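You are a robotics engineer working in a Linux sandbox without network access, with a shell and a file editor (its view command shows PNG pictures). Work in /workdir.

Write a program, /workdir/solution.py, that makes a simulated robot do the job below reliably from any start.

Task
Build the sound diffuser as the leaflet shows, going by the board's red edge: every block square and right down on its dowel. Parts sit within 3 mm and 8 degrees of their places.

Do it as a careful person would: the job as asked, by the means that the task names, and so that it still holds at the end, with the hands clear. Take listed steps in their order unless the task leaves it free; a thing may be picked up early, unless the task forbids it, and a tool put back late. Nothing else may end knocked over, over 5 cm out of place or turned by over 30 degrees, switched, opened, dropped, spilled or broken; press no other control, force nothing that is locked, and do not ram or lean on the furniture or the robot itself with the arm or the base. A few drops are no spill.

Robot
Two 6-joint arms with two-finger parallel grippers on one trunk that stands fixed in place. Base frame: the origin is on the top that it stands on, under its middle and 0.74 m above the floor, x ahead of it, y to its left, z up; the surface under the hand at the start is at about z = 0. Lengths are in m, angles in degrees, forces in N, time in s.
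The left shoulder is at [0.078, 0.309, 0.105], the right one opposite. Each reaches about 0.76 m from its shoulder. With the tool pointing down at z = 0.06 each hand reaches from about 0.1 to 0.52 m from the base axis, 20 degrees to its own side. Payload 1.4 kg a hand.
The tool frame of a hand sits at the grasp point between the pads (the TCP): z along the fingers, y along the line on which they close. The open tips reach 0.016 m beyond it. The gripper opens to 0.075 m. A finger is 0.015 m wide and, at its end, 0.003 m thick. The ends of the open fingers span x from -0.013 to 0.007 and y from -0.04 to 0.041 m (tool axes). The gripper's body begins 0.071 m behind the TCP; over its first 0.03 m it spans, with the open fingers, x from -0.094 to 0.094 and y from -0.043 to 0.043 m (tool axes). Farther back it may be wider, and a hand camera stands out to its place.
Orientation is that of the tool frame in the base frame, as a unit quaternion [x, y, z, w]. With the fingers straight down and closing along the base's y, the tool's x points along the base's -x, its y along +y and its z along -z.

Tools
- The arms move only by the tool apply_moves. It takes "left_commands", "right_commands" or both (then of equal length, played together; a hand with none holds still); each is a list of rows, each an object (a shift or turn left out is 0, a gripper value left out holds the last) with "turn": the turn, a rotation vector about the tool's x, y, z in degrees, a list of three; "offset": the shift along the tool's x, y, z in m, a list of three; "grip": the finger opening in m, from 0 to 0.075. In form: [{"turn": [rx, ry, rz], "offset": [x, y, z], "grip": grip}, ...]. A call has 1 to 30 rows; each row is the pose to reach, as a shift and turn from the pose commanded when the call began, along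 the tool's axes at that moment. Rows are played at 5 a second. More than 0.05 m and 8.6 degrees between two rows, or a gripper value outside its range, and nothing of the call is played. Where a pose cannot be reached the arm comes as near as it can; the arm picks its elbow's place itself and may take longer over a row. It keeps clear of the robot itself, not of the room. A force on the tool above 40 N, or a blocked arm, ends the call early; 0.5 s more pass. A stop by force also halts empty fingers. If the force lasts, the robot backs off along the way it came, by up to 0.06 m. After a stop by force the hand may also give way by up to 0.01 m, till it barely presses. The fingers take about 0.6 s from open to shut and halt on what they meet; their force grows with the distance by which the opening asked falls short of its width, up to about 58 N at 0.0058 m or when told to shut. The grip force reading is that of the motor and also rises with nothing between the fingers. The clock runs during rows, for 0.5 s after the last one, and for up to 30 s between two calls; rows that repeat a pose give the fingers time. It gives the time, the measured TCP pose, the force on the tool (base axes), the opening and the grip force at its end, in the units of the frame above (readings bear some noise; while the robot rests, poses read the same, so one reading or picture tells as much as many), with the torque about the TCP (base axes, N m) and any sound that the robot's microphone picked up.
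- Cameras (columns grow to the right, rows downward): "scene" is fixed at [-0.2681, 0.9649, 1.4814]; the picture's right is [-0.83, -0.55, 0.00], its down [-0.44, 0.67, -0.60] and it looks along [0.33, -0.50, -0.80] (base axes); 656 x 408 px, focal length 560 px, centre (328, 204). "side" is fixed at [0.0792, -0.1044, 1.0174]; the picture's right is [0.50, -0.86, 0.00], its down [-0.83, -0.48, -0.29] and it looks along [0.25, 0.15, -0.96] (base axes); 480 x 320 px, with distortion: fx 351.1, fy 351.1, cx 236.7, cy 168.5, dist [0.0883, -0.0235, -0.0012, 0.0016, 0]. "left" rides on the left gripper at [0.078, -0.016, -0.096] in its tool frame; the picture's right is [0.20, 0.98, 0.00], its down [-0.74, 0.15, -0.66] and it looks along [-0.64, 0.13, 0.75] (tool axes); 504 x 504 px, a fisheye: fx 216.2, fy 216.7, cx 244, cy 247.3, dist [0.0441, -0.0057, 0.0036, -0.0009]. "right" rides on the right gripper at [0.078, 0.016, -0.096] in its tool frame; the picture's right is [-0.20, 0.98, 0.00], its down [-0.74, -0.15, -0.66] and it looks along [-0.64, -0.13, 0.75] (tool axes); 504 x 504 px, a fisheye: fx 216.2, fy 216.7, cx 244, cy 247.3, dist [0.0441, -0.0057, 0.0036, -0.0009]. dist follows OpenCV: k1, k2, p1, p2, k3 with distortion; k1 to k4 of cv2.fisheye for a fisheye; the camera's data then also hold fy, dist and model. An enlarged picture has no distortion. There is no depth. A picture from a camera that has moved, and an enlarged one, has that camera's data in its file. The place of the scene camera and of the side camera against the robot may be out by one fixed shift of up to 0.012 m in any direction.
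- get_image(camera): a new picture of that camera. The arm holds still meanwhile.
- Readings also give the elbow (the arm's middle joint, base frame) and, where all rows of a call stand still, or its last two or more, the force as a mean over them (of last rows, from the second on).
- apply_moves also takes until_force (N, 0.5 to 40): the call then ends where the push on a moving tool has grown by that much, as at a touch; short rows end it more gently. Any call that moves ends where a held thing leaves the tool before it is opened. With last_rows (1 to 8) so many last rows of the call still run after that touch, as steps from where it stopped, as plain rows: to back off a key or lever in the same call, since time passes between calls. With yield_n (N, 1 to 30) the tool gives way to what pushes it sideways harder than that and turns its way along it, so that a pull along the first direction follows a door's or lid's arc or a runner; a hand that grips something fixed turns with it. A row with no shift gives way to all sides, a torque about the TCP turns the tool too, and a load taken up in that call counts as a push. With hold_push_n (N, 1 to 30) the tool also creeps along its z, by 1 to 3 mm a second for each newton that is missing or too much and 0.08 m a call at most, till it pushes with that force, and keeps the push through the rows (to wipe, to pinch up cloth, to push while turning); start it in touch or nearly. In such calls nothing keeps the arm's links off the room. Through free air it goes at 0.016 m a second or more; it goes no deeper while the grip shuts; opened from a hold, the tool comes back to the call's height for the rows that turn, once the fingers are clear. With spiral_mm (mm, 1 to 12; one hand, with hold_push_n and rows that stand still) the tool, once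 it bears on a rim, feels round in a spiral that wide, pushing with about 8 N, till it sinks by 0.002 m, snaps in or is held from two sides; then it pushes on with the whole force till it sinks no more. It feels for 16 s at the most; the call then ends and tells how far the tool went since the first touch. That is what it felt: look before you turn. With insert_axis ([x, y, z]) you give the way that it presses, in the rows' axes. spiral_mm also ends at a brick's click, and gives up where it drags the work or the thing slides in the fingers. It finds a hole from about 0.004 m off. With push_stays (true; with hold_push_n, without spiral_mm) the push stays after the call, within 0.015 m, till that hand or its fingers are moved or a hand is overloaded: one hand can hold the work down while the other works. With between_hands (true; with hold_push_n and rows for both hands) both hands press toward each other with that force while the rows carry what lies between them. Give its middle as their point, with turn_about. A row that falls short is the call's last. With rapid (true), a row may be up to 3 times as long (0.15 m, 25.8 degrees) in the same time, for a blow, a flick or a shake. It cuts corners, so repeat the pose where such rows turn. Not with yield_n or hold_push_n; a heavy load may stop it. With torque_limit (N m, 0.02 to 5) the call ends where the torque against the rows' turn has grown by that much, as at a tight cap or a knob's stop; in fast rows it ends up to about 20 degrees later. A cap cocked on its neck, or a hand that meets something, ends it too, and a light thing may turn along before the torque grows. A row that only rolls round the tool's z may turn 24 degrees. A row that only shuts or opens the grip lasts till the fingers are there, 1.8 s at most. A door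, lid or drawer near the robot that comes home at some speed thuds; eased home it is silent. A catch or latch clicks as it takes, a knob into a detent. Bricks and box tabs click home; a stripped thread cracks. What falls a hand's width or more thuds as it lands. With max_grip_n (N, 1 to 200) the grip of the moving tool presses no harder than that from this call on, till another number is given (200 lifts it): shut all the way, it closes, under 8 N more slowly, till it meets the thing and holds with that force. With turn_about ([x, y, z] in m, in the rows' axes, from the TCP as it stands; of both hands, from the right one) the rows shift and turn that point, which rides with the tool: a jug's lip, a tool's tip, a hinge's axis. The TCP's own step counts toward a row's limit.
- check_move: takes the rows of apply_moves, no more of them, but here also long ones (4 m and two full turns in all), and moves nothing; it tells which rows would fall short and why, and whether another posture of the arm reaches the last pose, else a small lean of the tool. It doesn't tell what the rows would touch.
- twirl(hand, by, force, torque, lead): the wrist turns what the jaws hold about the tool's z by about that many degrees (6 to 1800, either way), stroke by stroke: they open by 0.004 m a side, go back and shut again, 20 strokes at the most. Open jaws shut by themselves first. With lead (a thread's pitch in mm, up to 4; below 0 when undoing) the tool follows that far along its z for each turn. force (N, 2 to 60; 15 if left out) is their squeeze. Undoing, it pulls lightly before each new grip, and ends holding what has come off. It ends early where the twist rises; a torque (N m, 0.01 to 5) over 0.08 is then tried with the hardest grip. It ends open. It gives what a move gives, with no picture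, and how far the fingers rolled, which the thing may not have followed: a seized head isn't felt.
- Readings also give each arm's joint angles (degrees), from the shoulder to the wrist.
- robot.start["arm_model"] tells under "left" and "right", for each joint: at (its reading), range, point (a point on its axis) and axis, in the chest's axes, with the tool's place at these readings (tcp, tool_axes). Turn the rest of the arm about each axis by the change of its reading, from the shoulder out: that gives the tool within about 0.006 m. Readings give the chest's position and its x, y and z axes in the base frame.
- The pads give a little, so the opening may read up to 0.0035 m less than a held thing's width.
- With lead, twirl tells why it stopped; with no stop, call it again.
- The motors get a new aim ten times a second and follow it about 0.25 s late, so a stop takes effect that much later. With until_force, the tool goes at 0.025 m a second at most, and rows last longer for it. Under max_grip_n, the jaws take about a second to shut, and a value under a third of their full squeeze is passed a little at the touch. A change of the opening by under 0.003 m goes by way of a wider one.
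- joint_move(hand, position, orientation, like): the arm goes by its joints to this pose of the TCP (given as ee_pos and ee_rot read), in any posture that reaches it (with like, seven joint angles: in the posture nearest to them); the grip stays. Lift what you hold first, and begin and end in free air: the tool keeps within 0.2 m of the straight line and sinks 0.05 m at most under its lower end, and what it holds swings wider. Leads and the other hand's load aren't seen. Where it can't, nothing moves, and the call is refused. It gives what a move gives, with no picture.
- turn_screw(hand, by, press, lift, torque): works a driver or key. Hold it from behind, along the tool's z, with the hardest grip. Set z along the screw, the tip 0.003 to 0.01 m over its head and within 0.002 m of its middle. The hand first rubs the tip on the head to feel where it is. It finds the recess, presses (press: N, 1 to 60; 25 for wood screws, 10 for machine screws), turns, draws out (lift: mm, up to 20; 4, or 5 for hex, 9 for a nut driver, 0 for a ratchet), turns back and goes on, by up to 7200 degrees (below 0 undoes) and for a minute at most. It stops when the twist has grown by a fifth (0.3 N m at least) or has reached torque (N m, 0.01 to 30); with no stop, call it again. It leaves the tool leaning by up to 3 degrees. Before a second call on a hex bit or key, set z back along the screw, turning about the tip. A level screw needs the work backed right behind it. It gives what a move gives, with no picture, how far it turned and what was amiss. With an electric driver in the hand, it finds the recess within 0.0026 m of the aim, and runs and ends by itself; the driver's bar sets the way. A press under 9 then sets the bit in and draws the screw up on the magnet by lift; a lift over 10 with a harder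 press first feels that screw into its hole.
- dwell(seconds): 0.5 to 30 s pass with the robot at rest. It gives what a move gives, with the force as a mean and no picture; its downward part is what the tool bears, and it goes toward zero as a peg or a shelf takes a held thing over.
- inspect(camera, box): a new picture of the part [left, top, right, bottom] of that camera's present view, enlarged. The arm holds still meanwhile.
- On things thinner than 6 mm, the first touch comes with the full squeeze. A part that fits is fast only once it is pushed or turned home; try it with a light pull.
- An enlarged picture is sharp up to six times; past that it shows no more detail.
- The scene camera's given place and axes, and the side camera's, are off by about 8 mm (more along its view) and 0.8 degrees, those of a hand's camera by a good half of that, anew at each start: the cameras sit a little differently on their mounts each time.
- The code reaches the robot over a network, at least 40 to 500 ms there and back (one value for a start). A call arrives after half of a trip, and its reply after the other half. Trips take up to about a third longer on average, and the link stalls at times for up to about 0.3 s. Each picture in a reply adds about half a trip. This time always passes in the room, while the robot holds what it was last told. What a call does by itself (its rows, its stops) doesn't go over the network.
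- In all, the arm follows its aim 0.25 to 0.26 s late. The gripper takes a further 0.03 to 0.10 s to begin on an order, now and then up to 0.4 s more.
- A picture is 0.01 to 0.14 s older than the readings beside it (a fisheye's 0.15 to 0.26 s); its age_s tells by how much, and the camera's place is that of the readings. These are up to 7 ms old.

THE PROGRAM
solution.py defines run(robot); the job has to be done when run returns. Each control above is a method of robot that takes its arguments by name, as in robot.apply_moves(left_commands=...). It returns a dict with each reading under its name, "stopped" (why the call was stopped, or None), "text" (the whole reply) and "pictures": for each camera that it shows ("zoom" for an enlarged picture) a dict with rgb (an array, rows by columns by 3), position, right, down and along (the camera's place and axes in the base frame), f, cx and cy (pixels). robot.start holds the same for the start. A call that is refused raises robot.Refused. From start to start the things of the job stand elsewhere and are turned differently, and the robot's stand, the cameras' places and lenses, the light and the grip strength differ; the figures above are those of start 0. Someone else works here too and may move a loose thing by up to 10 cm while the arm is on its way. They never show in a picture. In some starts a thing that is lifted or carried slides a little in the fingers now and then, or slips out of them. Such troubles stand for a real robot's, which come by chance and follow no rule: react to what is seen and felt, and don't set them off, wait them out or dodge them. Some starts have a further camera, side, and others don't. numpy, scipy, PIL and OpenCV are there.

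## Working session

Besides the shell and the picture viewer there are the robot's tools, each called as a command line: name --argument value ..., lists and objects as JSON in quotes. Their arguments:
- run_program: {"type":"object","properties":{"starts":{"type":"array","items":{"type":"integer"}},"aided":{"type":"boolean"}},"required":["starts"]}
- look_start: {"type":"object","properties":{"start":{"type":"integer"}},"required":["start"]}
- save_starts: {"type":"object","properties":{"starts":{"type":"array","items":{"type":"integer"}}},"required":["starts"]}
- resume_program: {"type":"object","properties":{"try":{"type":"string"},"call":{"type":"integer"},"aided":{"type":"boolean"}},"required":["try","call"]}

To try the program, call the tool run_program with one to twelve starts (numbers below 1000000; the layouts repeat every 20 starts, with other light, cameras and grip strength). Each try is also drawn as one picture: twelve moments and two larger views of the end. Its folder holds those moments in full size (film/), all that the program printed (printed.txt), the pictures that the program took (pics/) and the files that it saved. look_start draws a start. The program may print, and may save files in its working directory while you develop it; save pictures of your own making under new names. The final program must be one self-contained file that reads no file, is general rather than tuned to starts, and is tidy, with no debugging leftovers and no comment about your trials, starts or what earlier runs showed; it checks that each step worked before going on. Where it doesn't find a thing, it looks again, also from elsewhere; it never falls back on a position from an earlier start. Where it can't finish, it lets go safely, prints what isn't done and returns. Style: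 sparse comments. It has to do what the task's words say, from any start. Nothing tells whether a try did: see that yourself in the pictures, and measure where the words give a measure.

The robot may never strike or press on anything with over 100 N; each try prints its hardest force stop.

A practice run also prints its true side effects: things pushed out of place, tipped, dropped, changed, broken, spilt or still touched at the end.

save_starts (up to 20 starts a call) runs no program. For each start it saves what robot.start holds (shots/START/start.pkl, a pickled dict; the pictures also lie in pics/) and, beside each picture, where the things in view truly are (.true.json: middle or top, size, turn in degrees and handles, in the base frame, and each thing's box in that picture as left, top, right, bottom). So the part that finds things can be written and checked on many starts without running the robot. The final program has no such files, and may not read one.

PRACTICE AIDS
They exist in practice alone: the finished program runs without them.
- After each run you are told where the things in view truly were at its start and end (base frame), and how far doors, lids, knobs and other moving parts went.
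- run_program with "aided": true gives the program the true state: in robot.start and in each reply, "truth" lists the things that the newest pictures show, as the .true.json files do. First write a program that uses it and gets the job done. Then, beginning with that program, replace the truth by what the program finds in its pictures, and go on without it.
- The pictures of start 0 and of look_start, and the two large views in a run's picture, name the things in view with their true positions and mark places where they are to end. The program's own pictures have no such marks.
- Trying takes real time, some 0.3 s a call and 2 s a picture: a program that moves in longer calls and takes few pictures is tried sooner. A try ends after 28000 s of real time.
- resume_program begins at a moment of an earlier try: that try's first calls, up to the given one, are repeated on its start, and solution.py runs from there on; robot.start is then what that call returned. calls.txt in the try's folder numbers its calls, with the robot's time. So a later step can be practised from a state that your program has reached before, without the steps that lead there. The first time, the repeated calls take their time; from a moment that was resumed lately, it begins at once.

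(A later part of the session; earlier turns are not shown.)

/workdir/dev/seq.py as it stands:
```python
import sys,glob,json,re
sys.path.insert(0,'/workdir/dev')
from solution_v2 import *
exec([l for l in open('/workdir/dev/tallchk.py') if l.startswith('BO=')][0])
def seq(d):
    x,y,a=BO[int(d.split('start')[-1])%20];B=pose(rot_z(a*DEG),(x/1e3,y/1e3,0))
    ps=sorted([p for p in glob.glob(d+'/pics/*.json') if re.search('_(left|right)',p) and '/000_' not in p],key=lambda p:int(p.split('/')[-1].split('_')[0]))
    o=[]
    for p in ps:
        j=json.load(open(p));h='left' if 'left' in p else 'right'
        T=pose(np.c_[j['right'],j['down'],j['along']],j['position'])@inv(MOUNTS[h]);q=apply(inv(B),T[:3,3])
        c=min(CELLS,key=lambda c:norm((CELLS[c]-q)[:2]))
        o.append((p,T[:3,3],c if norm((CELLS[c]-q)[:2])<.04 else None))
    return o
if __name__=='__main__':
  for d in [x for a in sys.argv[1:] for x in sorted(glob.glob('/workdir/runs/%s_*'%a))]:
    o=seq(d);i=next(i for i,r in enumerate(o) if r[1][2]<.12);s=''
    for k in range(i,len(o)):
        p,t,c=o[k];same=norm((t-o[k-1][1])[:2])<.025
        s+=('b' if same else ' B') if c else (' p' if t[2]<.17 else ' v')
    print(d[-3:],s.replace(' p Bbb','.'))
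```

run_program --starts '[4410,4411,4412,4413,4414,4415,4416,4417,4418,4419]'

```text
start 4410: the program ran to its end; ended at 661 s after 362 calls; force stops 0; side effects: none; picture: runs/032_start4410/film.png
truly, at the start (base frame, m): diffuser board middle [0.309, 0.14, 0.018], turned 87.0 degrees; short diffuser block middle [0.287, 0.517, 0.019], turned -90.0 degrees; short diffuser block middle [0.268, -0.082, 0.019], turned -90.0 degrees; short diffuser block middle [0.284, 0.445, 0.019], turned -94.0 degrees; short diffuser block middle [0.272, -0.158, 0.019], turned -91.0 degrees; short diffuser block middle [0.288, 0.372, 0.019], turned -87.0 degrees; medium diffuser block middle [0.273, -0.23, 0.032], turned -89.0 degrees; medium diffuser block middle [0.357, 0.517, 0.032], turned -90.0 degrees; medium diffuser block middle [0.345, -0.081, 0.032], turned -92.0 degrees; medium diffuser block middle [0.36, 0.444, 0.032], turned -92.0 degrees; long diffuser block middle [0.346, -0.156, 0.044], turned -93.0 degrees; long diffuser block middle [0.357, 0.371, 0.044], turned -90.0 degrees; long diffuser block middle [0.352, -0.22, 0.044], turned -68.0 degrees; long diffuser block middle [0.428, 0.507, 0.044], turned -134.0 degrees; tall diffuser block middle [0.403, -0.062, 0.057], turned -63.0 degrees; tall diffuser block middle [0.431, 0.446, 0.057], turned -88.0 degrees
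truly, at the end (base frame, m): diffuser board middle [0.309, 0.14, 0.018], turned 87.0 degrees; short diffuser block middle [0.339, 0.036, 0.036], turned -93.0 degrees; short diffuser block middle [0.347, 0.2, 0.036], turned -3.0 degrees; short diffuser block middle [0.3, 0.079, 0.036], turned -93.0 degrees; short diffuser block middle [0.262, 0.122, 0.036], turned -3.0 degrees; short diffuser block middle [0.304, 0.161, 0.036], turned -93.0 degrees; medium diffuser block middle [0.257, 0.04, 0.049], turned -3.0 degrees; medium diffuser block middle [0.266, 0.204, 0.049], turned -92.0 degrees; medium diffuser block middle [0.343, 0.118, 0.049], turned -3.0 degrees; medium diffuser block middle [0.308, 0.243, 0.049], turned -93.0 degrees; long diffuser block middle [0.341, 0.078, 0.061], turned -3.0 degrees; long diffuser block middle [0.349, 0.241, 0.061], turned -93.0 degrees; long diffuser block middle [0.263, 0.163, 0.061], turned -3.0 degrees; long diffuser block middle [0.303, 0.121, 0.061], turned -93.0 degrees; tall diffuser block middle [0.268, 0.245, 0.074], turned -3.0 degrees; tall diffuser block middle [0.307, 0.202, 0.074], turned -93.0 degrees

start 4411: the program ran to its end; ended at 685 s after 378 calls; force stops 0; side effects: none; picture: runs/032_start4411/film.png
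truly, at the start (base frame, m): diffuser board middle [0.27, 0.199, 0.018], turned -102.0 degrees; short diffuser block middle [0.269, 0.639, 0.015], turned -19.0 degrees; short diffuser block middle [0.238, -0.004, 0.019], turned -94.0 degrees; short diffuser block middle [0.234, 0.495, 0.019], turned -94.0 degrees; short diffuser block middle [0.237, -0.097, 0.019], turned -92.0 degrees; short diffuser block middle [0.238, 0.422, 0.019], turned -87.0 degrees; medium diffuser block middle [0.236, -0.169, 0.032], turned -90.0 degrees; medium diffuser block middle [0.307, 0.567, 0.032], turned -90.0 degrees; medium diffuser block middle [0.311, -0.021, 0.032], turned -93.0 degrees; medium diffuser block middle [0.31, 0.494, 0.032], turned -92.0 degrees; long diffuser block middle [0.31, -0.097, 0.044], turned -94.0 degrees; long diffuser block middle [0.307, 0.421, 0.044], turned -90.0 degrees; long diffuser block middle [0.308, -0.168, 0.044], turned -91.0 degrees; long diffuser block middle [0.381, 0.567, 0.044], turned -93.0 degrees; tall diffuser block middle [0.382, -0.023, 0.057], turned -88.0 degrees; tall diffuser block middle [0.381, 0.496, 0.057], turned -88.0 degrees
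truly, at the end (base frame, m): diffuser board middle [0.27, 0.199, 0.018], turned -102.0 degrees; short diffuser block middle [0.258, 0.307, 0.036], turned -13.0 degrees; short diffuser block middle [0.289, 0.258, 0.036], turned -12.0 degrees; short diffuser block middle [0.272, 0.178, 0.036], turned 168.0 degrees; short diffuser block middle [0.223, 0.146, 0.036], turned -13.0 degrees; short diffuser block middle [0.32, 0.209, 0.036], turned -102.0 degrees; medium diffuser block middle [0.254, 0.098, 0.049], turned -13.0 degrees; medium diffuser block middle [0.24, 0.226, 0.049], turned 168.0 degrees; medium diffuser block middle [0.338, 0.289, 0.049], turned -13.0 degrees; medium diffuser block middle [0.303, 0.129, 0.049], turned -102.0 degrees; long diffuser block middle [0.281, 0.218, 0.061], turned -102.0 degrees; long diffuser block middle [0.214, 0.106, 0.061], turned -102.0 degrees; long diffuser block middle [0.312, 0.169, 0.061], turned -13.0 degrees; long diffuser block middle [0.249, 0.267, 0.061], turned -102.0 degrees; tall diffuser block middle [0.329, 0.249, 0.074], turned -12.0 degrees; tall diffuser block middle [0.263, 0.138, 0.074], turned -102.0 degrees

start 4412: the program ran to its end; ended at 576 s after 354 calls; force stops 0; side effects: none; picture: runs/032_start4412/film.png
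truly, at the start (base frame, m): diffuser board middle [0.308, 0.101, 0.018], turned -3.0 degrees; short diffuser block middle [0.287, 0.517, 0.019], turned -90.0 degrees; short diffuser block middle [0.287, -0.11, 0.019], turned -93.0 degrees; short diffuser block middle [0.284, 0.445, 0.019], turned -94.0 degrees; short diffuser block middle [0.287, -0.186, 0.019], turned -94.0 degrees; short diffuser block middle [0.288, 0.372, 0.019], turned -87.0 degrees; medium diffuser block middle [0.284, -0.258, 0.032], turned -92.0 degrees; medium diffuser block middle [0.361, 0.534, 0.032], turned -8.0 degrees; medium diffuser block middle [0.351, -0.119, 0.032], turned 177.0 degrees; medium diffuser block middle [0.36, 0.444, 0.032], turned -92.0 degrees; long diffuser block middle [0.361, -0.187, 0.044], turned -96.0 degrees; long diffuser block middle [0.357, 0.371, 0.044], turned -90.0 degrees; long diffuser block middle [0.356, -0.258, 0.044], turned -93.0 degrees; long diffuser block middle [0.431, 0.517, 0.044], turned -93.0 degrees; tall diffuser block middle [0.434, -0.116, 0.057], turned -89.0 degrees; tall diffuser block middle [0.431, 0.446, 0.057], turned -88.0 degrees
truly, at the end (base frame, m): diffuser board middle [0.308, 0.101, 0.018], turned -3.0 degrees; short diffuser block middle [0.247, 0.11, 0.036], turned -3.0 degrees; short diffuser block middle [0.329, 0.106, 0.036], turned -93.0 degrees; short diffuser block middle [0.204, 0.072, 0.036], turned -3.0 degrees; short diffuser block middle [0.29, 0.149, 0.036], turned -93.0 degrees; medium diffuser block middle [0.209, 0.154, 0.049], turned -3.0 degrees; medium diffuser block middle [0.286, 0.067, 0.049], turned -93.0 degrees; medium diffuser block middle [0.372, 0.145, 0.049], turned -93.0 degrees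; medium diffuser block middle [0.411, 0.101, 0.049], turned -93.0 degrees; long diffuser block middle [0.409, 0.061, 0.061], turned -3.0 degrees; long diffuser block middle [0.331, 0.147, 0.061], turned -93.0 degrees; long diffuser block middle [0.288, 0.108, 0.061], turned -3.0 degrees; long diffuser block middle [0.245, 0.07, 0.061], turned -94.0 degrees; tall diffuser block middle [0.249, 0.151, 0.074], turned -3.0 degrees; tall diffuser block middle [0.37, 0.104, 0.074], turned -93.0 degrees; tall diffuser block middle [0.327, 0.065, 0.074], turned -3.0 degrees

start 4413: the program ran to its end; ended at 708 s after 364 calls; force stops 0; side effects: none; picture: runs/032_start4413/film.png
truly, at the start (base frame, m): diffuser board middle [0.243, 0.178, 0.018], turned -98.0 degrees; short diffuser block middle [0.237, 0.567, 0.019], turned -90.0 degrees; short diffuser block middle [0.242, -0.05, 0.019], turned -93.0 degrees; short diffuser block middle [0.234, 0.495, 0.019], turned -94.0 degrees; short diffuser block middle [0.242, -0.125, 0.019], turned -94.0 degrees; short diffuser block middle [0.238, 0.422, 0.019], turned -87.0 degrees; medium diffuser block middle [0.239, -0.198, 0.032], turned -92.0 degrees; medium diffuser block middle [0.307, 0.567, 0.032], turned -90.0 degrees; medium diffuser block middle [0.318, -0.052, 0.032], turned -95.0 degrees; medium diffuser block middle [0.31, 0.494, 0.032], turned -92.0 degrees; long diffuser block middle [0.316, -0.127, 0.044], turned -96.0 degrees; long diffuser block middle [0.323, 0.425, 0.044], turned -86.0 degrees; long diffuser block middle [0.32, -0.189, 0.044], turned 120.0 degrees; long diffuser block middle [0.381, 0.567, 0.044], turned -93.0 degrees; tall diffuser block middle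 [0.389, -0.056, 0.057], turned -89.0 degrees; tall diffuser block middle [0.381, 0.496, 0.057], turned -88.0 degrees
truly, at the end (base frame, m): diffuser board middle [0.243, 0.178, 0.018], turned -98.0 degrees; short diffuser block middle [0.222, 0.284, 0.036], turned -98.0 degrees; short diffuser block middle [0.257, 0.238, 0.036], turned -8.0 degrees; short diffuser block middle [0.246, 0.156, 0.036], turned 173.0 degrees; short diffuser block middle [0.199, 0.122, 0.036], turned -8.0 degrees; short diffuser block middle [0.292, 0.191, 0.036], turned 172.0 degrees; medium diffuser block middle [0.234, 0.075, 0.049], turned -9.0 degrees; medium diffuser block middle [0.28, 0.11, 0.049], turned 172.0 degrees; medium diffuser block middle [0.304, 0.272, 0.049], turned -98.0 degrees; medium diffuser block middle [0.211, 0.203, 0.049], turned -98.0 degrees; long diffuser block middle [0.286, 0.151, 0.061], turned -8.0 degrees; long diffuser block middle [0.251, 0.197, 0.061], turned -98.0 degrees; long diffuser block middle [0.217, 0.243, 0.061], turned 172.0 degrees; long diffuser block middle [0.194, 0.081, 0.061], turned -98.0 degrees; tall diffuser block middle [0.298, 0.232, 0.074], turned -8.0 degrees; tall diffuser block middle [0.263, 0.278, 0.074], turned -97.0 degrees

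start 4414: the program ran to its end; ended at 643 s after 418 calls; force stops 0; side effects: none; picture: runs/032_start4414/film.png
truly, at the start (base frame, m): diffuser board middle [0.305, 0.19, 0.018], turned 180.0 degrees; short diffuser block middle [0.287, 0.517, 0.019], turned -90.0 degrees; short diffuser block middle [0.285, -0.067, 0.019], turned -93.0 degrees; short diffuser block middle [0.284, 0.445, 0.019], turned -94.0 degrees; short diffuser block middle [0.284, -0.143, 0.019], turned -95.0 degrees; short diffuser block middle [0.288, 0.372, 0.019], turned -87.0 degrees; medium diffuser block middle [0.28, -0.215, 0.032], turned -93.0 degrees; medium diffuser block middle [0.357, 0.517, 0.032], turned -90.0 degrees; medium diffuser block middle [0.361, -0.07, 0.032], turned -96.0 degrees; medium diffuser block middle [0.36, 0.444, 0.032], turned -92.0 degrees; long diffuser block middle [0.358, -0.145, 0.044], turned -96.0 degrees; long diffuser block middle [0.357, 0.371, 0.044], turned -90.0 degrees; long diffuser block middle [0.352, -0.216, 0.044], turned -94.0 degrees; long diffuser block middle [0.431, 0.517, 0.044], turned -93.0 degrees; tall diffuser block middle [0.432, -0.075, 0.057], turned -90.0 degrees; tall diffuser block middle [0.431, 0.446, 0.057], turned -88.0 degrees
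truly, at the end (base frame, m): diffuser board middle [0.305, 0.189, 0.018], turned 180.0 degrees; short diffuser block middle [0.285, 0.184, 0.036], turned -91.0 degrees; short diffuser block middle [0.408, 0.223, 0.036], turned 0.0 degrees; short diffuser block middle [0.244, 0.225, 0.036], turned -90.0 degrees; short diffuser block middle [0.326, 0.142, 0.036], turned 0.0 degrees; short diffuser block middle [0.367, 0.183, 0.036], turned -91.0 degrees; medium diffuser block middle [0.203, 0.184, 0.049], turned -1.0 degrees; medium diffuser block middle [0.408, 0.142, 0.049], turned -90.0 degrees; medium diffuser block middle [0.244, 0.143, 0.049], turned 0.0 degrees; medium diffuser block middle [0.326, 0.225, 0.049], turned -90.0 degrees; long diffuser block middle [0.285, 0.143, 0.061], turned -1.0 degrees; long diffuser block middle [0.367, 0.224, 0.061], turned -91.0 degrees; long diffuser block middle [0.203, 0.225, 0.061], turned -1.0 degrees; long diffuser block middle [0.326, 0.184, 0.061], turned -90.0 degrees; tall diffuser block middle [0.244, 0.184, 0.074], turned -1.0 degrees; tall diffuser block middle [0.285, 0.225, 0.074], turned -91.0 degrees

start 4415: the program ran to its end; ended at 613 s after 371 calls; force stops 0; side effects: none; picture: runs/032_start4415/film.png
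truly, at the start (base frame, m): diffuser board middle [0.274, 0.094, 0.018], turned 96.0 degrees; short diffuser block middle [0.193, 0.48, 0.019], turned 36.0 degrees; short diffuser block middle [0.185, -0.127, 0.019], turned -92.0 degrees; short diffuser block middle [0.184, 0.395, 0.019], turned -94.0 degrees; short diffuser block middle [0.186, -0.203, 0.019], turned -93.0 degrees; short diffuser block middle [0.188, 0.322, 0.019], turned -87.0 degrees; medium diffuser block middle [0.184, -0.275, 0.032], turned -91.0 degrees; medium diffuser block middle [0.262, 0.478, 0.032], turned 76.0 degrees; medium diffuser block middle [0.262, -0.128, 0.032], turned -94.0 degrees; medium diffuser block middle [0.26, 0.394, 0.032], turned -92.0 degrees; long diffuser block middle [0.26, -0.204, 0.044], turned -95.0 degrees; long diffuser block middle [0.257, 0.321, 0.044], turned -90.0 degrees; long diffuser block middle [0.257, -0.275, 0.044], turned -92.0 degrees; long diffuser block middle [0.331, 0.467, 0.044], turned -93.0 degrees; tall diffuser block middle [0.333, -0.131, 0.057], turned -88.0 degrees; tall diffuser block middle [0.331, 0.396, 0.057], turned -88.0 degrees
truly, at the end (base frame, m): diffuser board middle [0.274, 0.094, 0.018], turned 96.0 degrees; short diffuser block middle [0.303, 0.159, 0.036], turned 7.0 degrees; short diffuser block middle [0.275, 0.032, 0.036], turned -84.0 degrees; short diffuser block middle [0.32, -0.004, 0.036], turned 95.0 degrees; short diffuser block middle [0.23, 0.069, 0.036], turned 6.0 degrees; short diffuser block middle [0.266, 0.114, 0.036], turned 96.0 degrees; medium diffuser block middle [0.239, -0.013, 0.049], turned -83.0 degrees; medium diffuser block middle [0.311, 0.077, 0.049], turned -84.0 degrees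; medium diffuser block middle [0.221, 0.15, 0.049], turned 6.0 degrees; medium diffuser block middle [0.257, 0.195, 0.049], turned -83.0 degrees; long diffuser block middle [0.316, 0.037, 0.061], turned 6.0 degrees; long diffuser block middle [0.298, 0.2, 0.061], turned -84.0 degrees; long diffuser block middle [0.225, 0.11, 0.061], turned -84.0 degrees; long diffuser block middle [0.271, 0.073, 0.061], turned -84.0 degrees; tall diffuser block middle [0.307, 0.118, 0.074], turned 7.0 degrees; tall diffuser block middle [0.262, 0.155, 0.074], turned -84.0 degrees

start 4416: the program ran to its end; ended at 608 s after 368 calls; force stops 0; side effects: none; picture: runs/032_start4416/film.png
truly, at the start (base frame, m): diffuser board middle [0.285, 0.146, 0.018], turned 163.0 degrees; short diffuser block middle [0.287, 0.517, 0.019], turned -90.0 degrees; short diffuser block middle [0.29, -0.079, 0.019], turned -93.0 degrees; short diffuser block middle [0.284, 0.445, 0.019], turned -94.0 degrees; short diffuser block middle [0.29, -0.155, 0.019], turned -94.0 degrees; short diffuser block middle [0.288, 0.372, 0.019], turned -87.0 degrees; medium diffuser block middle [0.286, -0.227, 0.032], turned -92.0 degrees; medium diffuser block middle [0.357, 0.517, 0.032], turned -90.0 degrees; medium diffuser block middle [0.367, -0.082, 0.032], turned -96.0 degrees; medium diffuser block middle [0.351, 0.451, 0.032], turned -25.0 degrees; long diffuser block middle [0.364, -0.157, 0.044], turned -96.0 degrees; long diffuser block middle [0.357, 0.371, 0.044], turned -90.0 degrees; long diffuser block middle [0.359, -0.228, 0.044], turned -93.0 degrees; long diffuser block middle [0.431, 0.517, 0.044], turned -93.0 degrees; tall diffuser block middle [0.438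, -0.086, 0.057], turned -90.0 degrees; tall diffuser block middle [0.431, 0.446, 0.057], turned -88.0 degrees
truly, at the end (base frame, m): diffuser board middle [0.285, 0.146, 0.018], turned 163.0 degrees; short diffuser block middle [0.29, 0.095, 0.036], turned -107.0 degrees; short diffuser block middle [0.392, 0.149, 0.036], turned -17.0 degrees; short diffuser block middle [0.342, 0.122, 0.036], turned -107.0 degrees; short diffuser block middle [0.263, 0.146, 0.036], turned -17.0 degrees; short diffuser block middle [0.236, 0.197, 0.036], turned -107.0 degrees; medium diffuser block middle [0.185, 0.17, 0.049], turned -17.0 degrees; medium diffuser block middle [0.368, 0.071, 0.049], turned -107.0 degrees; medium diffuser block middle [0.212, 0.119, 0.049], turned -17.0 degrees; medium diffuser block middle [0.314, 0.173, 0.049], turned -17.0 degrees; long diffuser block middle [0.197, 0.209, 0.061], turned -17.0 degrees; long diffuser block middle [0.354, 0.161, 0.061], turned -107.0 degrees; long diffuser block middle [0.302, 0.134, 0.061], turned -17.0 degrees; long diffuser block middle [0.251, 0.107, 0.061], turned -107.0 degrees; tall diffuser block middle [0.224, 0.158, 0.074], turned -17.0 degrees; tall diffuser block middle [0.381, 0.11, 0.074], turned -107.0 degrees

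start 4417: the program ran to its end; ended at 589 s after 352 calls; force stops 0; side effects: none; picture: runs/032_start4417/film.png
truly, at the start (base frame, m): diffuser board middle [0.32, 0.15, 0.018], turned -98.0 degrees; short diffuser block middle [0.287, 0.517, 0.019], turned -90.0 degrees; short diffuser block middle [0.294, -0.064, 0.019], turned -93.0 degrees; short diffuser block middle [0.284, 0.445, 0.019], turned -94.0 degrees; short diffuser block middle [0.294, -0.14, 0.019], turned -94.0 degrees; short diffuser block middle [0.288, 0.372, 0.019], turned -87.0 degrees; medium diffuser block middle [0.29, -0.212, 0.032], turned -92.0 degrees; medium diffuser block middle [0.357, 0.517, 0.032], turned -90.0 degrees; medium diffuser block middle [0.375, -0.052, 0.032], turned 112.0 degrees; medium diffuser block middle [0.36, 0.444, 0.032], turned -92.0 degrees; long diffuser block middle [0.378, -0.14, 0.044], turned 60.0 degrees; long diffuser block middle [0.354, 0.356, 0.044], turned 129.0 degrees; long diffuser block middle [0.363, -0.213, 0.044], turned -93.0 degrees; long diffuser block middle [0.425, 0.529, 0.044], turned 147.0 degrees; tall diffuser block middle [0.441, -0.071, 0.057], turned -89.0 degrees; tall diffuser block middle [0.431, 0.446, 0.057], turned -88.0 degrees
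truly, at the end (base frame, m): diffuser board middle [0.32, 0.15, 0.018], turned -98.0 degrees; short diffuser block middle [0.277, 0.094, 0.036], turned 170.0 degrees; short diffuser block middle [0.335, 0.21, 0.036], turned -9.0 degrees; short diffuser block middle [0.324, 0.129, 0.036], turned -98.0 degrees; short diffuser block middle [0.301, 0.257, 0.036], turned -8.0 degrees; short diffuser block middle [0.37, 0.164, 0.036], turned -98.0 degrees; medium diffuser block middle [0.311, 0.048, 0.049], turned -9.0 degrees; medium diffuser block middle [0.289, 0.176, 0.049], turned 171.0 degrees; medium diffuser block middle [0.382, 0.245, 0.049], turned -98.0 degrees; long diffuser block middle [0.33, 0.17, 0.061], turned 81.0 degrees; long diffuser block middle [0.271, 0.054, 0.061], turned 82.0 degrees; long diffuser block middle [0.364, 0.123, 0.061], turned -9.0 degrees; long diffuser block middle [0.295, 0.216, 0.061], turned 81.0 degrees; tall diffuser block middle [0.317, 0.089, 0.074], turned -8.0 degrees; tall diffuser block middle [0.376, 0.204, 0.074], turned -99.0 degrees; tall diffuser block middle [0.283, 0.135, 0.074], turned -8.0 degrees

start 4418: the program ran to its end; ended at 646 s after 389 calls; force stops 0; side effects: none; picture: runs/032_start4418/film.png
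truly, at the start (base frame, m): diffuser board middle [0.21, 0.196, 0.018], turned -90.0 degrees; short diffuser block middle [0.187, 0.567, 0.019], turned -90.0 degrees; short diffuser block middle [0.181, -0.046, 0.019], turned -89.0 degrees; short diffuser block middle [0.184, 0.495, 0.019], turned -94.0 degrees; short diffuser block middle [0.186, -0.122, 0.019], turned -90.0 degrees; short diffuser block middle [0.188, 0.422, 0.019], turned -87.0 degrees; medium diffuser block middle [0.188, -0.194, 0.032], turned -88.0 degrees; medium diffuser block middle [0.257, 0.567, 0.032], turned -90.0 degrees; medium diffuser block middle [0.257, -0.043, 0.032], turned -91.0 degrees; medium diffuser block middle [0.26, 0.494, 0.032], turned -92.0 degrees; long diffuser block middle [0.243, -0.112, 0.044], turned -101.0 degrees; long diffuser block middle [0.257, 0.421, 0.044], turned -90.0 degrees; long diffuser block middle [0.26, -0.19, 0.044], turned -89.0 degrees; long diffuser block middle [0.331, 0.567, 0.044], turned -93.0 degrees; tall diffuser block middle [0.328, -0.042, 0.057], turned -85.0 degrees; tall diffuser block middle [0.331, 0.496, 0.057], turned -88.0 degrees
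truly, at the end (base frame, m): diffuser board middle [0.21, 0.196, 0.018], turned -90.0 degrees; short diffuser block middle [0.215, 0.258, 0.036], turned 91.0 degrees; short diffuser block middle [0.257, 0.217, 0.036], turned 1.0 degrees; short diffuser block middle [0.174, 0.298, 0.036], turned 90.0 degrees; short diffuser block middle [0.176, 0.134, 0.036], turned 1.0 degrees; short diffuser block middle [0.216, 0.176, 0.036], turned -90.0 degrees; medium diffuser block middle [0.217, 0.094, 0.049], turned 0.0 degrees; medium diffuser block middle [0.257, 0.135, 0.049], turned -180.0 degrees; medium diffuser block middle [0.256, 0.299, 0.049], turned -90.0 degrees; medium diffuser block middle [0.175, 0.217, 0.049], turned -89.0 degrees; long diffuser block middle [0.176, 0.094, 0.061], turned 1.0 degrees; long diffuser block middle [0.174, 0.258, 0.061], turned -89.0 degrees; long diffuser block middle [0.257, 0.176, 0.061], turned 1.0 degrees; long diffuser block middle [0.216, 0.217, 0.061], turned -89.0 degrees; tall diffuser block middle [0.215, 0.299, 0.074], turned 0.0 degrees; tall diffuser block middle [0.216, 0.135, 0.074], turned -90.0 degrees

start 4419: the program ran to its end; ended at 1052 s after 538 calls; force stops 0; side effects: none; picture: runs/032_start4419/film.png
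truly, at the start (base frame, m): diffuser board middle [0.324, 0.147, 0.018], turned -94.0 degrees; short diffuser block middle [0.287, 0.517, 0.019], turned -90.0 degrees; short diffuser block middle [0.295, -0.086, 0.019], turned -90.0 degrees; short diffuser block middle [0.284, 0.445, 0.019], turned -94.0 degrees; short diffuser block middle [0.298, -0.161, 0.019], turned -92.0 degrees; short diffuser block middle [0.288, 0.372, 0.019], turned -87.0 degrees; medium diffuser block middle [0.298, -0.234, 0.032], turned -89.0 degrees; medium diffuser block middle [0.357, 0.517, 0.032], turned -90.0 degrees; medium diffuser block middle [0.372, -0.085, 0.032], turned -93.0 degrees; medium diffuser block middle [0.36, 0.444, 0.032], turned -92.0 degrees; long diffuser block middle [0.366, -0.153, 0.044], turned 11.0 degrees; long diffuser block middle [0.357, 0.371, 0.044], turned -90.0 degrees; long diffuser block middle [0.37, -0.231, 0.044], turned -91.0 degrees; long diffuser block middle [0.431, 0.517, 0.044], turned -93.0 degrees; tall diffuser block middle [0.443, -0.086, 0.057], turned -87.0 degrees; tall diffuser block middle [0.431, 0.446, 0.057], turned -88.0 degrees
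truly, at the end (base frame, m): diffuser board middle [0.324, 0.147, 0.018], turned -94.0 degrees; short diffuser block middle [0.329, 0.126, 0.036], turned -93.0 degrees; short diffuser block middle [0.296, 0.252, 0.036], turned -6.0 degrees; short diffuser block middle [0.372, 0.164, 0.036], turned -94.0 degrees; short diffuser block middle [0.282, 0.047, 0.036], turned -4.0 degrees; short diffuser block middle [0.335, 0.208, 0.036], turned -94.0 degrees; medium diffuser block middle [0.298, -0.234, 0.032], turned -89.0 degrees; medium diffuser block middle [0.357, 0.517, 0.032], turned -90.0 degrees; medium diffuser block middle [0.372, -0.085, 0.032], turned -93.0 degrees; medium diffuser block middle [0.36, 0.444, 0.032], turned -92.0 degrees; long diffuser block middle [0.366, -0.153, 0.044], turned 11.0 degrees; long diffuser block middle [0.357, 0.371, 0.044], turned -90.0 degrees; long diffuser block middle [0.37, -0.231, 0.044], turned -91.0 degrees; long diffuser block middle [0.431, 0.517, 0.044], turned -93.0 degrees; tall diffuser block middle [0.443, -0.086, 0.057], turned -87.0 degrees; tall diffuser block middle [0.431, 0.446, 0.057], turned -88.0 degrees
Not done: no short block can be found. Dowels without their block (column, row from the red edge): [(0, 1), (0, 2), (1, 0), (1, 2), (2, 0), (2, 1), (3, 0), (3, 2), (4, 0), (4, 1), (4, 2), (5, 1), (5, 2)]
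```

```bash
cd /workdir; ls runs | tail -15; cat runs/032_start4419/printed.txt | tail -30; ls runs/032_start4419/pics | wc -l; python3 dev/seq.py 032
```

```text
031_start4405
031_start4406
031_start4407
031_start4408
031_start4409
032_start4410
032_start4411
032_start4412
032_start4413
032_start4414
032_start4415
032_start4416
032_start4417
032_start4418
032_start4419
Not done: no short block can be found. Dowels without their block (column, row from the red edge): [(0, 1), (0, 2), (1, 0), (1, 2), (2, 0), (2, 1), (3, 0), (3, 2), (4, 0), (4, 1), (4, 2), (5, 1), (5, 2)]
478
410 .................. B B
411 ...... p v v v.....bb....... B B
412 .................. B B
413 .. p v v v...............bb. B B
414 ...............bb. p p. p p. B B
415 .... p p..bb............b B
416 .................. B B
417 .................. B B
418 .bb................ p p. Bb
419 ..... B B B B v B v v v B v v v B B v v v v v v v v v v v v v B B Bb v v B B B v v v v v v B v v v v v v v v v v v v v v B B Bb v v B B B v v v v v v B v v v v v v v v v v v v v v B B Bb v v B B B v v v v v v B v v v v v v v v v v v v v v B B Bb v v B B B v v v v v v B v v v v v v v v v v v v v v B B Bb v v B B B v v v v v v B v v v v v v v v v v v v v v B B
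```

```bash
cd /workdir; wc -l src/*.py; cat src/4_scene.py
```

```text
  257 src/1_geom.py
  544 src/2_vision.py
  306 src/3_arm.py
  354 src/4_scene.py
  511 src/5_job.py
 1972 total
# ---------------------------------------------------------------- what stands where

RINGS = {"left": (70, 35, -5, -45), "right": (-10, 25, 60)}
PARKED = {"left": 50 * DEG, "right": -15 * DEG}
ROBOT = [Post(np.zeros(2), 0.05, 1.0)] + [Post(shoulder, 0.062, 0.15) for shoulder in SHOULDERS.values()]
UNSEEN = Box(pose(p=(0.6, 0, 0)), (0.45, 1.0, 0.115))


class Scene:
    """Finds the board, the leaflet and the blocks with the hands' cameras and keeps track of them."""

    def __init__(self, robot):
        self.arms = [Arm(robot, hand) for hand in SHOULDERS]
        self.board = self.plan = self.leaflet = self.clutter = self.active = None
        self.blocks = []
        self.slack = np.zeros(4)
        robot.job = self  # DBG

    def board_box(self, top=BOARD_TOP):
        return Box(raised(self.board, top / 2), (*BOARD_HALF, top / 2))

    def placed(self):
        return {block.cell: block for block in self.blocks if block.cell}

    def open_cells(self):
        return [cell for cell in CELLS if cell not in self.placed()]

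    def resting(self, without=None):
        return [block for block in self.blocks if block not in (without, *(arm.load for arm in self.arms))]

    def loose(self):
        return [block for block in self.resting() if not block.cell]

    def missing(self):
        have = [block.kind for block in self.blocks]
        return [kind for kind in range(4) if list(self.plan.values()).count(kind) > have.count(kind)]

    def obstacles(self, without=None):
        things = ROBOT + [self.leaflet] * bool(self.leaflet)
        if not self.clutter:
            return things + [UNSEEN]
        dowels = [Post(apply(self.board, CELLS[cell]), DOWEL_RADIUS, BOARD_TOP + DOWEL) for cell in self.open_cells()]
        return things + [self.board_box(), self.clutter] + dowels + self.resting(without)

    def park(self, arm):
        arm.travel(arm.outward(PARKED[arm.hand], 0.2, 0.23, 28 * DEG), self.obstacles())

    def use(self, arm):
        if self.active not in (None, arm):
            self.park(self.active)
        self.active = arm

    def view_from(self, arm, T):
        self.use(arm)
        arm.travel(T, self.obstacles())
        return arm.look()

    def is_clear(self, arm, T, gap=0.025):
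        q = arm.joints_for(T)
        return (joint_margin(q) > 4 * DEG
                and arm.clearances([q], arm.opening, self.obstacles(), arm.carried())[0] > gap)

    def vantage(self, arm, point, turn):
        """A pose from which the hand's camera looks down on the point, if there is one."""
        heading = arm.bearing(point) + turn
        for back, z, tilt in itertools.product((0.07, 0.12, 0.02, 0.18, 0.25), (0.19, 0.23, 0.27), (26, 34, 42)):
            T = tool_pose(np.r_[point[:2] - back * rot_z(heading)[:2, 0], z], heading, tilt * DEG)
            if self.is_clear(arm, T):
                return T
        return None

    def look_round(self, point, turns=(-30, 30)):
        arm = next((arm for arm in self.arms if arm.load), None) or min(
            self.arms, key=lambda arm: norm(point - SHOULDERS[arm.hand]) - 0.08 * (arm is self.active))
        vantages = (self.vantage(arm, point, turn * DEG) for turn in turns)
        return [self.view_from(arm, T) for T in vantages if T is not None]

    # The first look round

    def raise_hands(self):
        for arm in self.arms:
            if arm.T[2, 3] < 0.155:
                arm.move(tool_pose(np.r_[arm.T[:2, 3], 0.175], heading_of(arm.T), 14 * DEG), grip=WIDE_OPEN)

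    def survey(self):
        self.raise_hands()
        self.park(self.arms[0])
        self.blocks, views = [], []
        for arm in self.arms[::-1]:
            ring = [self.view_from(arm, arm.outward(b * DEG, 0.2, 0.23, 28 * DEG)) for b in RINGS[arm.hand]]
            if not arm.find_fingers(ring):
                ring += [self.view_from(arm, arm.outward(b * DEG, 0.24, 0.19, 18 * DEG)) for b in RINGS[arm.hand]]
                arm.find_fingers(ring)
            views += ring
        for view in views:
            view.arm.locate(view)
        page, H = self.read_leaflet(views)
        self.leaflet = leaflet_box(page, H)
        views += self.find_board(views)
        for arm in self.arms:
            views += [self.view_from(arm, T) for T in self.board_vantages(arm)]
        self.calibrate(views)
        page.arm.locate(page)
        self.leaflet = leaflet_box(page, H)
        hints = self.take_stock(views)
        self.search(hints + [np.array([0.35, y, 0]) for y in (0.5, 0.65, -0.15, -0.3)])
        self.clutter = Cloud(clutter(views, self.blocks, self.board_box(), (0.08, -0.42), (0.52, 0.72)))

    def read_leaflet(self, views):
        for arm in self.arms:
            spots = [((r - l) * (b - t), view.eye + 0.4 * view.rays(((l + r) / 2, (t + b) / 2)))
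                     for view in views if view.arm is arm for l, t, r, b in sheet_boxes(view)]
            bearing = arm.bearing(max((spot for spot in spots if spot[1][0] > 0.35), key=lambda spot: spot[0],
                                      default=(0, np.array([0.5, 0, 0])))[1])
            for turn, radius in ((0, 0.24), (-12, 0.2), (12, 0.26), (-30, 0.24), (30, 0.24)):
                T = arm.outward(np.clip(bearing + turn * DEG, -1, 1), radius, 0.25, 50 * DEG)
                for l, t, r, b in sheet_boxes(self.view_from(arm, T)):
                    page = arm.zoom((max(l - 8, 0), max(t - 8, 0), min(r + 8, 503), min(b + 8, 503)))
                    self.plan, H = read_plan(page)
                    if self.plan:
                        print("  plan", ["".join("KOGW"[self.plan[i, j]] for i in range(6)) for j in (2, 1, 0)])  # DBG
                        return page, H
        raise Trouble("the leaflet's plan could not be read")

    @staticmethod
    def sight_bare_board(view):
        score, T = find_bare_board(view)
        fit = fit_bare_board(view, T, spread(15, 4), (14, 8, 4, 2)) if score > 0.3 else None
        return fit if fit and fit.support > 0.94 and fit.count > 50 else None

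    def find_board(self, views):
        more = []
        others = [(arm, arm.outward(b * DEG, 0.27, 0.26, 30 * DEG)) for arm in self.arms for b in (-50, -20, 15, 50)]
        while True:
            fits = [fit for fit in map(self.sight_bare_board, more[-1:] or views) if fit]
            if fits:
                self.board = levelled(max(fits, key=lambda fit: fit.count).T)
                return more
            if not others:
                raise Trouble("the board was not found")
            more.append(self.view_from(*others.pop(0)))

    def board_vantages(self, arm, count=6):
        """Postures as unlike each other as can be, all with the board in view."""
        rng = np.random.default_rng(0)
        top = apply(self.board, grid(-BOARD_HALF, BOARD_HALF + 0.01, 0.055, BOARD_TOP).reshape(-1, 3))
        options = []
        for tried in range(6000):
            T = arm.outward(*rng.uniform((-1.5, 0.15, 0.17, 0.14), (1.5, 0.5, 0.3, 0.73)))
            T[:3, :3] = rot_z(rng.uniform(-0.9, 0.9)) @ T[:3, :3]
            rays = unit(apply(inv(T @ arm.mount), top))
            in_view = ((rays[:, 2] > 0.5) & (rays[:, 1] < -0.12)).mean() > 0.85
            near = norm(T[:3, 3] - self.board[:3, 3]) < 0.33 + 0.1 * (tried > 4000)
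            if in_view and near and T[0, 3] > 0.14 and self.is_clear(arm, T, 0.03):
                options.append(T)
            if len(options) >= (80 if tried < 3000 else 20):
                break
        if not options:
            return []
        joints = np.array([arm.joints_for(T) for T in options])
        chosen = [0]
        for _ in range(count):
            chosen.append(norm(joints[:, None] - joints[chosen]).min(1).argmax())
        return [options[i] for i in sorted(set(chosen[1:]), key=lambda i: joints[i, 0])]

    def calibrate(self, views):
        """Learns each arm's errors and each camera's colour cast from the views of the bare board."""
        cells = np.array(list(CELLS.values()))
        for rough in (True, False):
            near = [view for view in views
                    if view.shows(apply(self.board, cells)).mean() > 0.6 and norm(view.eye - self.board[:3, 3]) < 0.56]
            fits = {view: self.sight_bare_board(view) if rough
                    else fit_bare_board(view, self.board, spread(5, 1.5), (6, 3, 2)) for view in near}
            sightings = [(view, inv(view.T) @ fit.T, fit.cov)
                         for view, fit in fits.items() if fit and fit.support > 0.85]
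            if len(sightings) < 4:
                raise Trouble("the board was not seen well enough")
            self.board = calibrate(self.arms, sightings, self.board)
            print("  calibration", "".join(v.arm.hand[0] for v, _, _ in sightings))  # DBG
            for arm in self.arms:
                wood = [sample(view.smooth(), view.to_pixels(apply(seen, cells + [0.02, 0.02, 0])))
                        for view, seen, _ in sightings if view.arm is arm]
                if wood:
                    colour = np.median(np.vstack(wood), 0)
                    arm.balance = arm.balance * np.exp([0.15, 0, -0.34]) * colour[1] / colour
            for view in views:
                view.arm.locate(view)
                view.set_balance(view.arm.balance)

    # Finding blocks

    def ask_less(self, kind):
        """In poor light a kind of block may match badly, so each miss makes the tests for it milder."""
        self.slack[kind] = min(self.slack[kind] + 0.02, 0.1)

    def take_stock(self, views):
        """Adds missing blocks that stand in the views, and gives the places that are worth a closer look."""
        judge, found = Judge(views, self.resting()), []
        for kind in self.missing() if views else ():
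            for place in standing_candidates(views, kind, (0.08, -0.5), (0.64, 0.82)):
                judge.views = nearest_views(views, np.r_[place, HEIGHTS[kind]], (), 4)
                foot = np.r_[place, 0.01]
                if (judge.views and all(post.distance(foot) > 0.03 for post in ROBOT)
                        and all(box.distance(foot) > 0.005 for box in [self.board_box()] + self.resting())):
                    found.append((*judge.standing(kind, np.r_[place, HEIGHTS[kind] / 2 + 0.003], 0.015), kind))
        hints = []
        for score, fit, kind in sorted(found, key=lambda f: -f[0]):
            block = Block(kind, levelled(fit.T, fit.T[2, 3]))
            if score > 0.28 and block.gap(self.resting()) > -0.005:
                if min(score - 0.47, fit.support - 0.68) > -self.slack[kind] and kind in self.missing():
                    self.blocks.append(block)
                else:
                    hints.append(block.middle * [1, 1, 0])
        print("  stock", len(self.blocks), self.missing(), len(hints))  # DBG
        return hints

    def search(self, points):
        """Looks round each of these points in turn while blocks are missing."""
        looked = []
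        for point in points:
            if not self.missing():
                return
            if any(norm(point - other) < 0.09 for other in looked):
                continue
            looked.append(point)
            views, known = self.look_round(point, (-50, 0, 50)), list(self.blocks)
            if len(views) < 3:
                views += self.look_round(point, (25, -25))
            self.forget_absent(views)
            self.take_stock(views)
            for kind in self.missing() if len(views) > 1 else ():
                while kind in self.missing() and self.add_fallen(views, kind, point):
                    pass
            for block in self.blocks:
                if block not in known:
                    block.doubt = -0.5 * block.upright()
                    self.find_hole(views, block)
        for kind in self.missing():
            self.ask_less(kind)

    def add_fallen(self, views, kind, point):
        score, fit = Judge(views, self.resting() + [self.board_box(BOARD_TOP - 0.003)]).anyhow(kind, point, 0.16)
        print("  fallen", NAMES[kind], round(score, 2), fit and (round(float(fit.support), 2), fit.count, fit.T[:3, 3].round(3), fit.T[:3, 2].round(2)))  # DBG
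        if not fit or min(score - 0.45, fit.support - 0.7) < -self.slack[kind]:
            return False
        block = Block(kind, fit.T if fit.T[2, 2] > 0 else fit.T @ pose(rot_x(np.pi)))
        if block.gap(self.resting() + ROBOT) < -0.007:
            return False
        self.blocks.append(block)
        return True

    def find_hole(self, views, block):
        """Turns a stray block's frame over if its hole shows at the other end, and tells whether it did."""
        if block.doubt is None:
            return False
        block.doubt = 0.6 * block.doubt + hole_at_top(views, block, self.resting(block))
        print("    doubt", round(block.doubt, 2))  # DBG
        if block.doubt <= 0:
            return False
        block.T, block.doubt = block.T @ pose(rot_x(np.pi)), -block.doubt
        return True

    def forget_absent(self, views, within=0.4):
        """Strikes off the loose blocks that the views should show and do not."""
        gone = []
        for block in self.loose():
            fits = {view: fit_block([view], block.kind, block.T, spread(2.5, (1, 1, 3)), self.resting(block))
                    for view in views if norm(view.eye - block.middle) < within}
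            clear = [view for view, fit in fits.items() if fit.count > 30]
            if clear and not (any(fits[view].support > 0.68 for view in clear)
                              or any(self.sight_block(view, block) for view in clear)):
                print("  absent", NAMES[block.kind], block.middle.round(3))  # DBG
                gone.append(block)
        self.blocks = [block for block in self.blocks if block not in gone]
        return gone

    # Close looks

    def assembly_marks(self, view, T, without=None):
        blocks = [Block(b.kind, T @ b.on_board) for b in self.placed().values() if b is not without]
        others = self.loose() + [without] * bool(without)
        if view.arm.load:
            others.append(Block(view.arm.load.kind, view.T @ inv(view.arm.mount) @ view.arm.hold))
        marks = [unhidden(view, board_marks(view, T, self.open_cells()), blocks + others)]
        for block in blocks:
            marks.append(unhidden(view, box_marks(view, block.T, block.half, block.kind, feet=False),
                                  [b for b in blocks + others if b is not block]))
        return np.vstack(marks)

    def sight_board(self, view, without=None):
        """Finds the board, also if it was moved, and corrects the arm by it; tells whether it was seen."""
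        def fit_from(T, mm, deg, reaches):
            cov = carry_spread(inv(T) @ view.T, CAMERA_SPREAD) + spread((mm, mm, 0), (0, 0, deg))
            return Fit([view], lambda v, P: self.assembly_marks(v, P, without), T, cov, reaches)

        fit = fit_from(self.board, 1.5, 0.6, (6, 3, 2))
        print("    board %.2f/%d" % (fit.support, fit.count), (fit.twist * MM_DEG).round(1))  # DBG
        if fit.support < 0.75 and fit.count:
            moved = moved_poses(view, self.board, self.assembly_marks(view, self.board, without))
            fits = [fit] + [fit_from(T, 5, 3, (10, 5, 3, 2)) for T in moved]
            fit = max(fits, key=lambda f: f.support * (f.count > 50))
            print("    board again %.2f/%d" % (fit.support, fit.count), (to_twist(inv(self.board) @ fit.T) * MM_DEG).round(1))  # DBG
        if fit.support < 0.65 or fit.count < 25:
            return False
        self.board = levelled(fit.T)
        for block in self.placed().values():
            block.T = self.board @ block.on_board
        view.arm.drift = self.board @ inv(fit.T) @ view.arm.drift
        view.T = self.board @ inv(fit.T) @ view.T
        return True

    def sight_load(self, view, slide_cost=3):
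        """Finds how the block sits in the fingers, also if it slid; tells whether it was seen."""
        arm, kind, others = view.arm, view.arm.load.kind, self.resting()
        tool, judge = view.T @ inv(arm.mount), Judge([view], others)

        def fit_from(T, mm, deg, reaches):
            cov = carry_spread(inv(T) @ tool @ pose(p=PAD), spread((mm, 0.8, mm), (0.4, deg, 0.4)))
            return judge.fit(kind, T, cov, reaches)

        def worth(other):
            slide = to_twist(pose(p=-PAD) @ inv(tool) @ other.T @ inv(arm.hold) @ pose(p=PAD))
            edges = 0.5 + (other.support - 0.5) * other.count / max(other.count, first.count, 1)
            return (edges + 0.4 * judge.scores(kind, other.T[None])[0]
                    - slide_cost * norm(slide[:3]) - 0.12 * np.tanh(norm(slide[3:]) / (6 * DEG)))

        fit = first = fit_from(tool @ arm.hold, 1.2, 0.3, (5, 3, 2))
        print("    load %.2f/%d" % (fit.support, fit.count), (fit.twist * MM_DEG).round(1))  # DBG
        if worth(first) < 1.07 or abs(first.twist[3:]).max() > 0.7 * DEG or norm(first.twist[:3]) > 0.003:
            shifts, ranked = Box(pose(p=PAD), (0.016, 0, 0.02)).lattice((17, 1, 21)), [(1, tool @ arm.hold)]
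            for turn in np.arange(-36, 37, 3) * DEG:
                ranked.append(judge.best(kind, tool @ poses([rot_y(turn)], shifts) @ pose(p=-PAD) @ arm.hold))
            fit = max([first] + [fit_from(T, 3, 3, reaches) for _, T in sorted(ranked, key=lambda r: -r[0])[:10]
                                 for reaches in ((6, 3, 2), (3, 2))], key=worth)
            print("    load again %.2f/%d %.2f" % (fit.support, fit.count, worth(fit) - worth(first)), (to_twist(inv(tool @ arm.hold) @ fit.T) * MM_DEG).round(1))  # DBG
        if fit.support > 0.45:
            arm.hold = inv(tool) @ fit.T
        return fit.support > 0.45

    def sight_block(self, view, block):
        """Finds a loose block near where it was; tells whether it was seen."""
        judge = Judge([view], self.resting(block))
        turns = [rot_z(a * DEG) @ block.T[:3, :3] for a in range(-12, 13, 4)]
        places = Box(pose(p=block.middle), (0.01, 0.01, 0.002)).lattice((11, 11, 3))
        score, T = judge.best(block.kind, poses(turns, places))
        lean = 0.4 if block.T[2, 2] > 0.9995 else 2
        fit = judge.fit(block.kind, T, spread(2, (lean, lean, 4)))
        print("    block %.2f %.2f/%d" % (score, fit.support, fit.count), ((fit.T - block.T)[:3, 3] * 1e3).round(1))  # DBG
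        if score + fit.support + 2 * self.slack[block.kind] < (1.1 if block.kind == SHORT else 1.25):
            return False
        block.T = levelled(fit.T, fit.T[2, 3]) if fit.T[2, 2] > 0.9995 else fit.T
        return True
```

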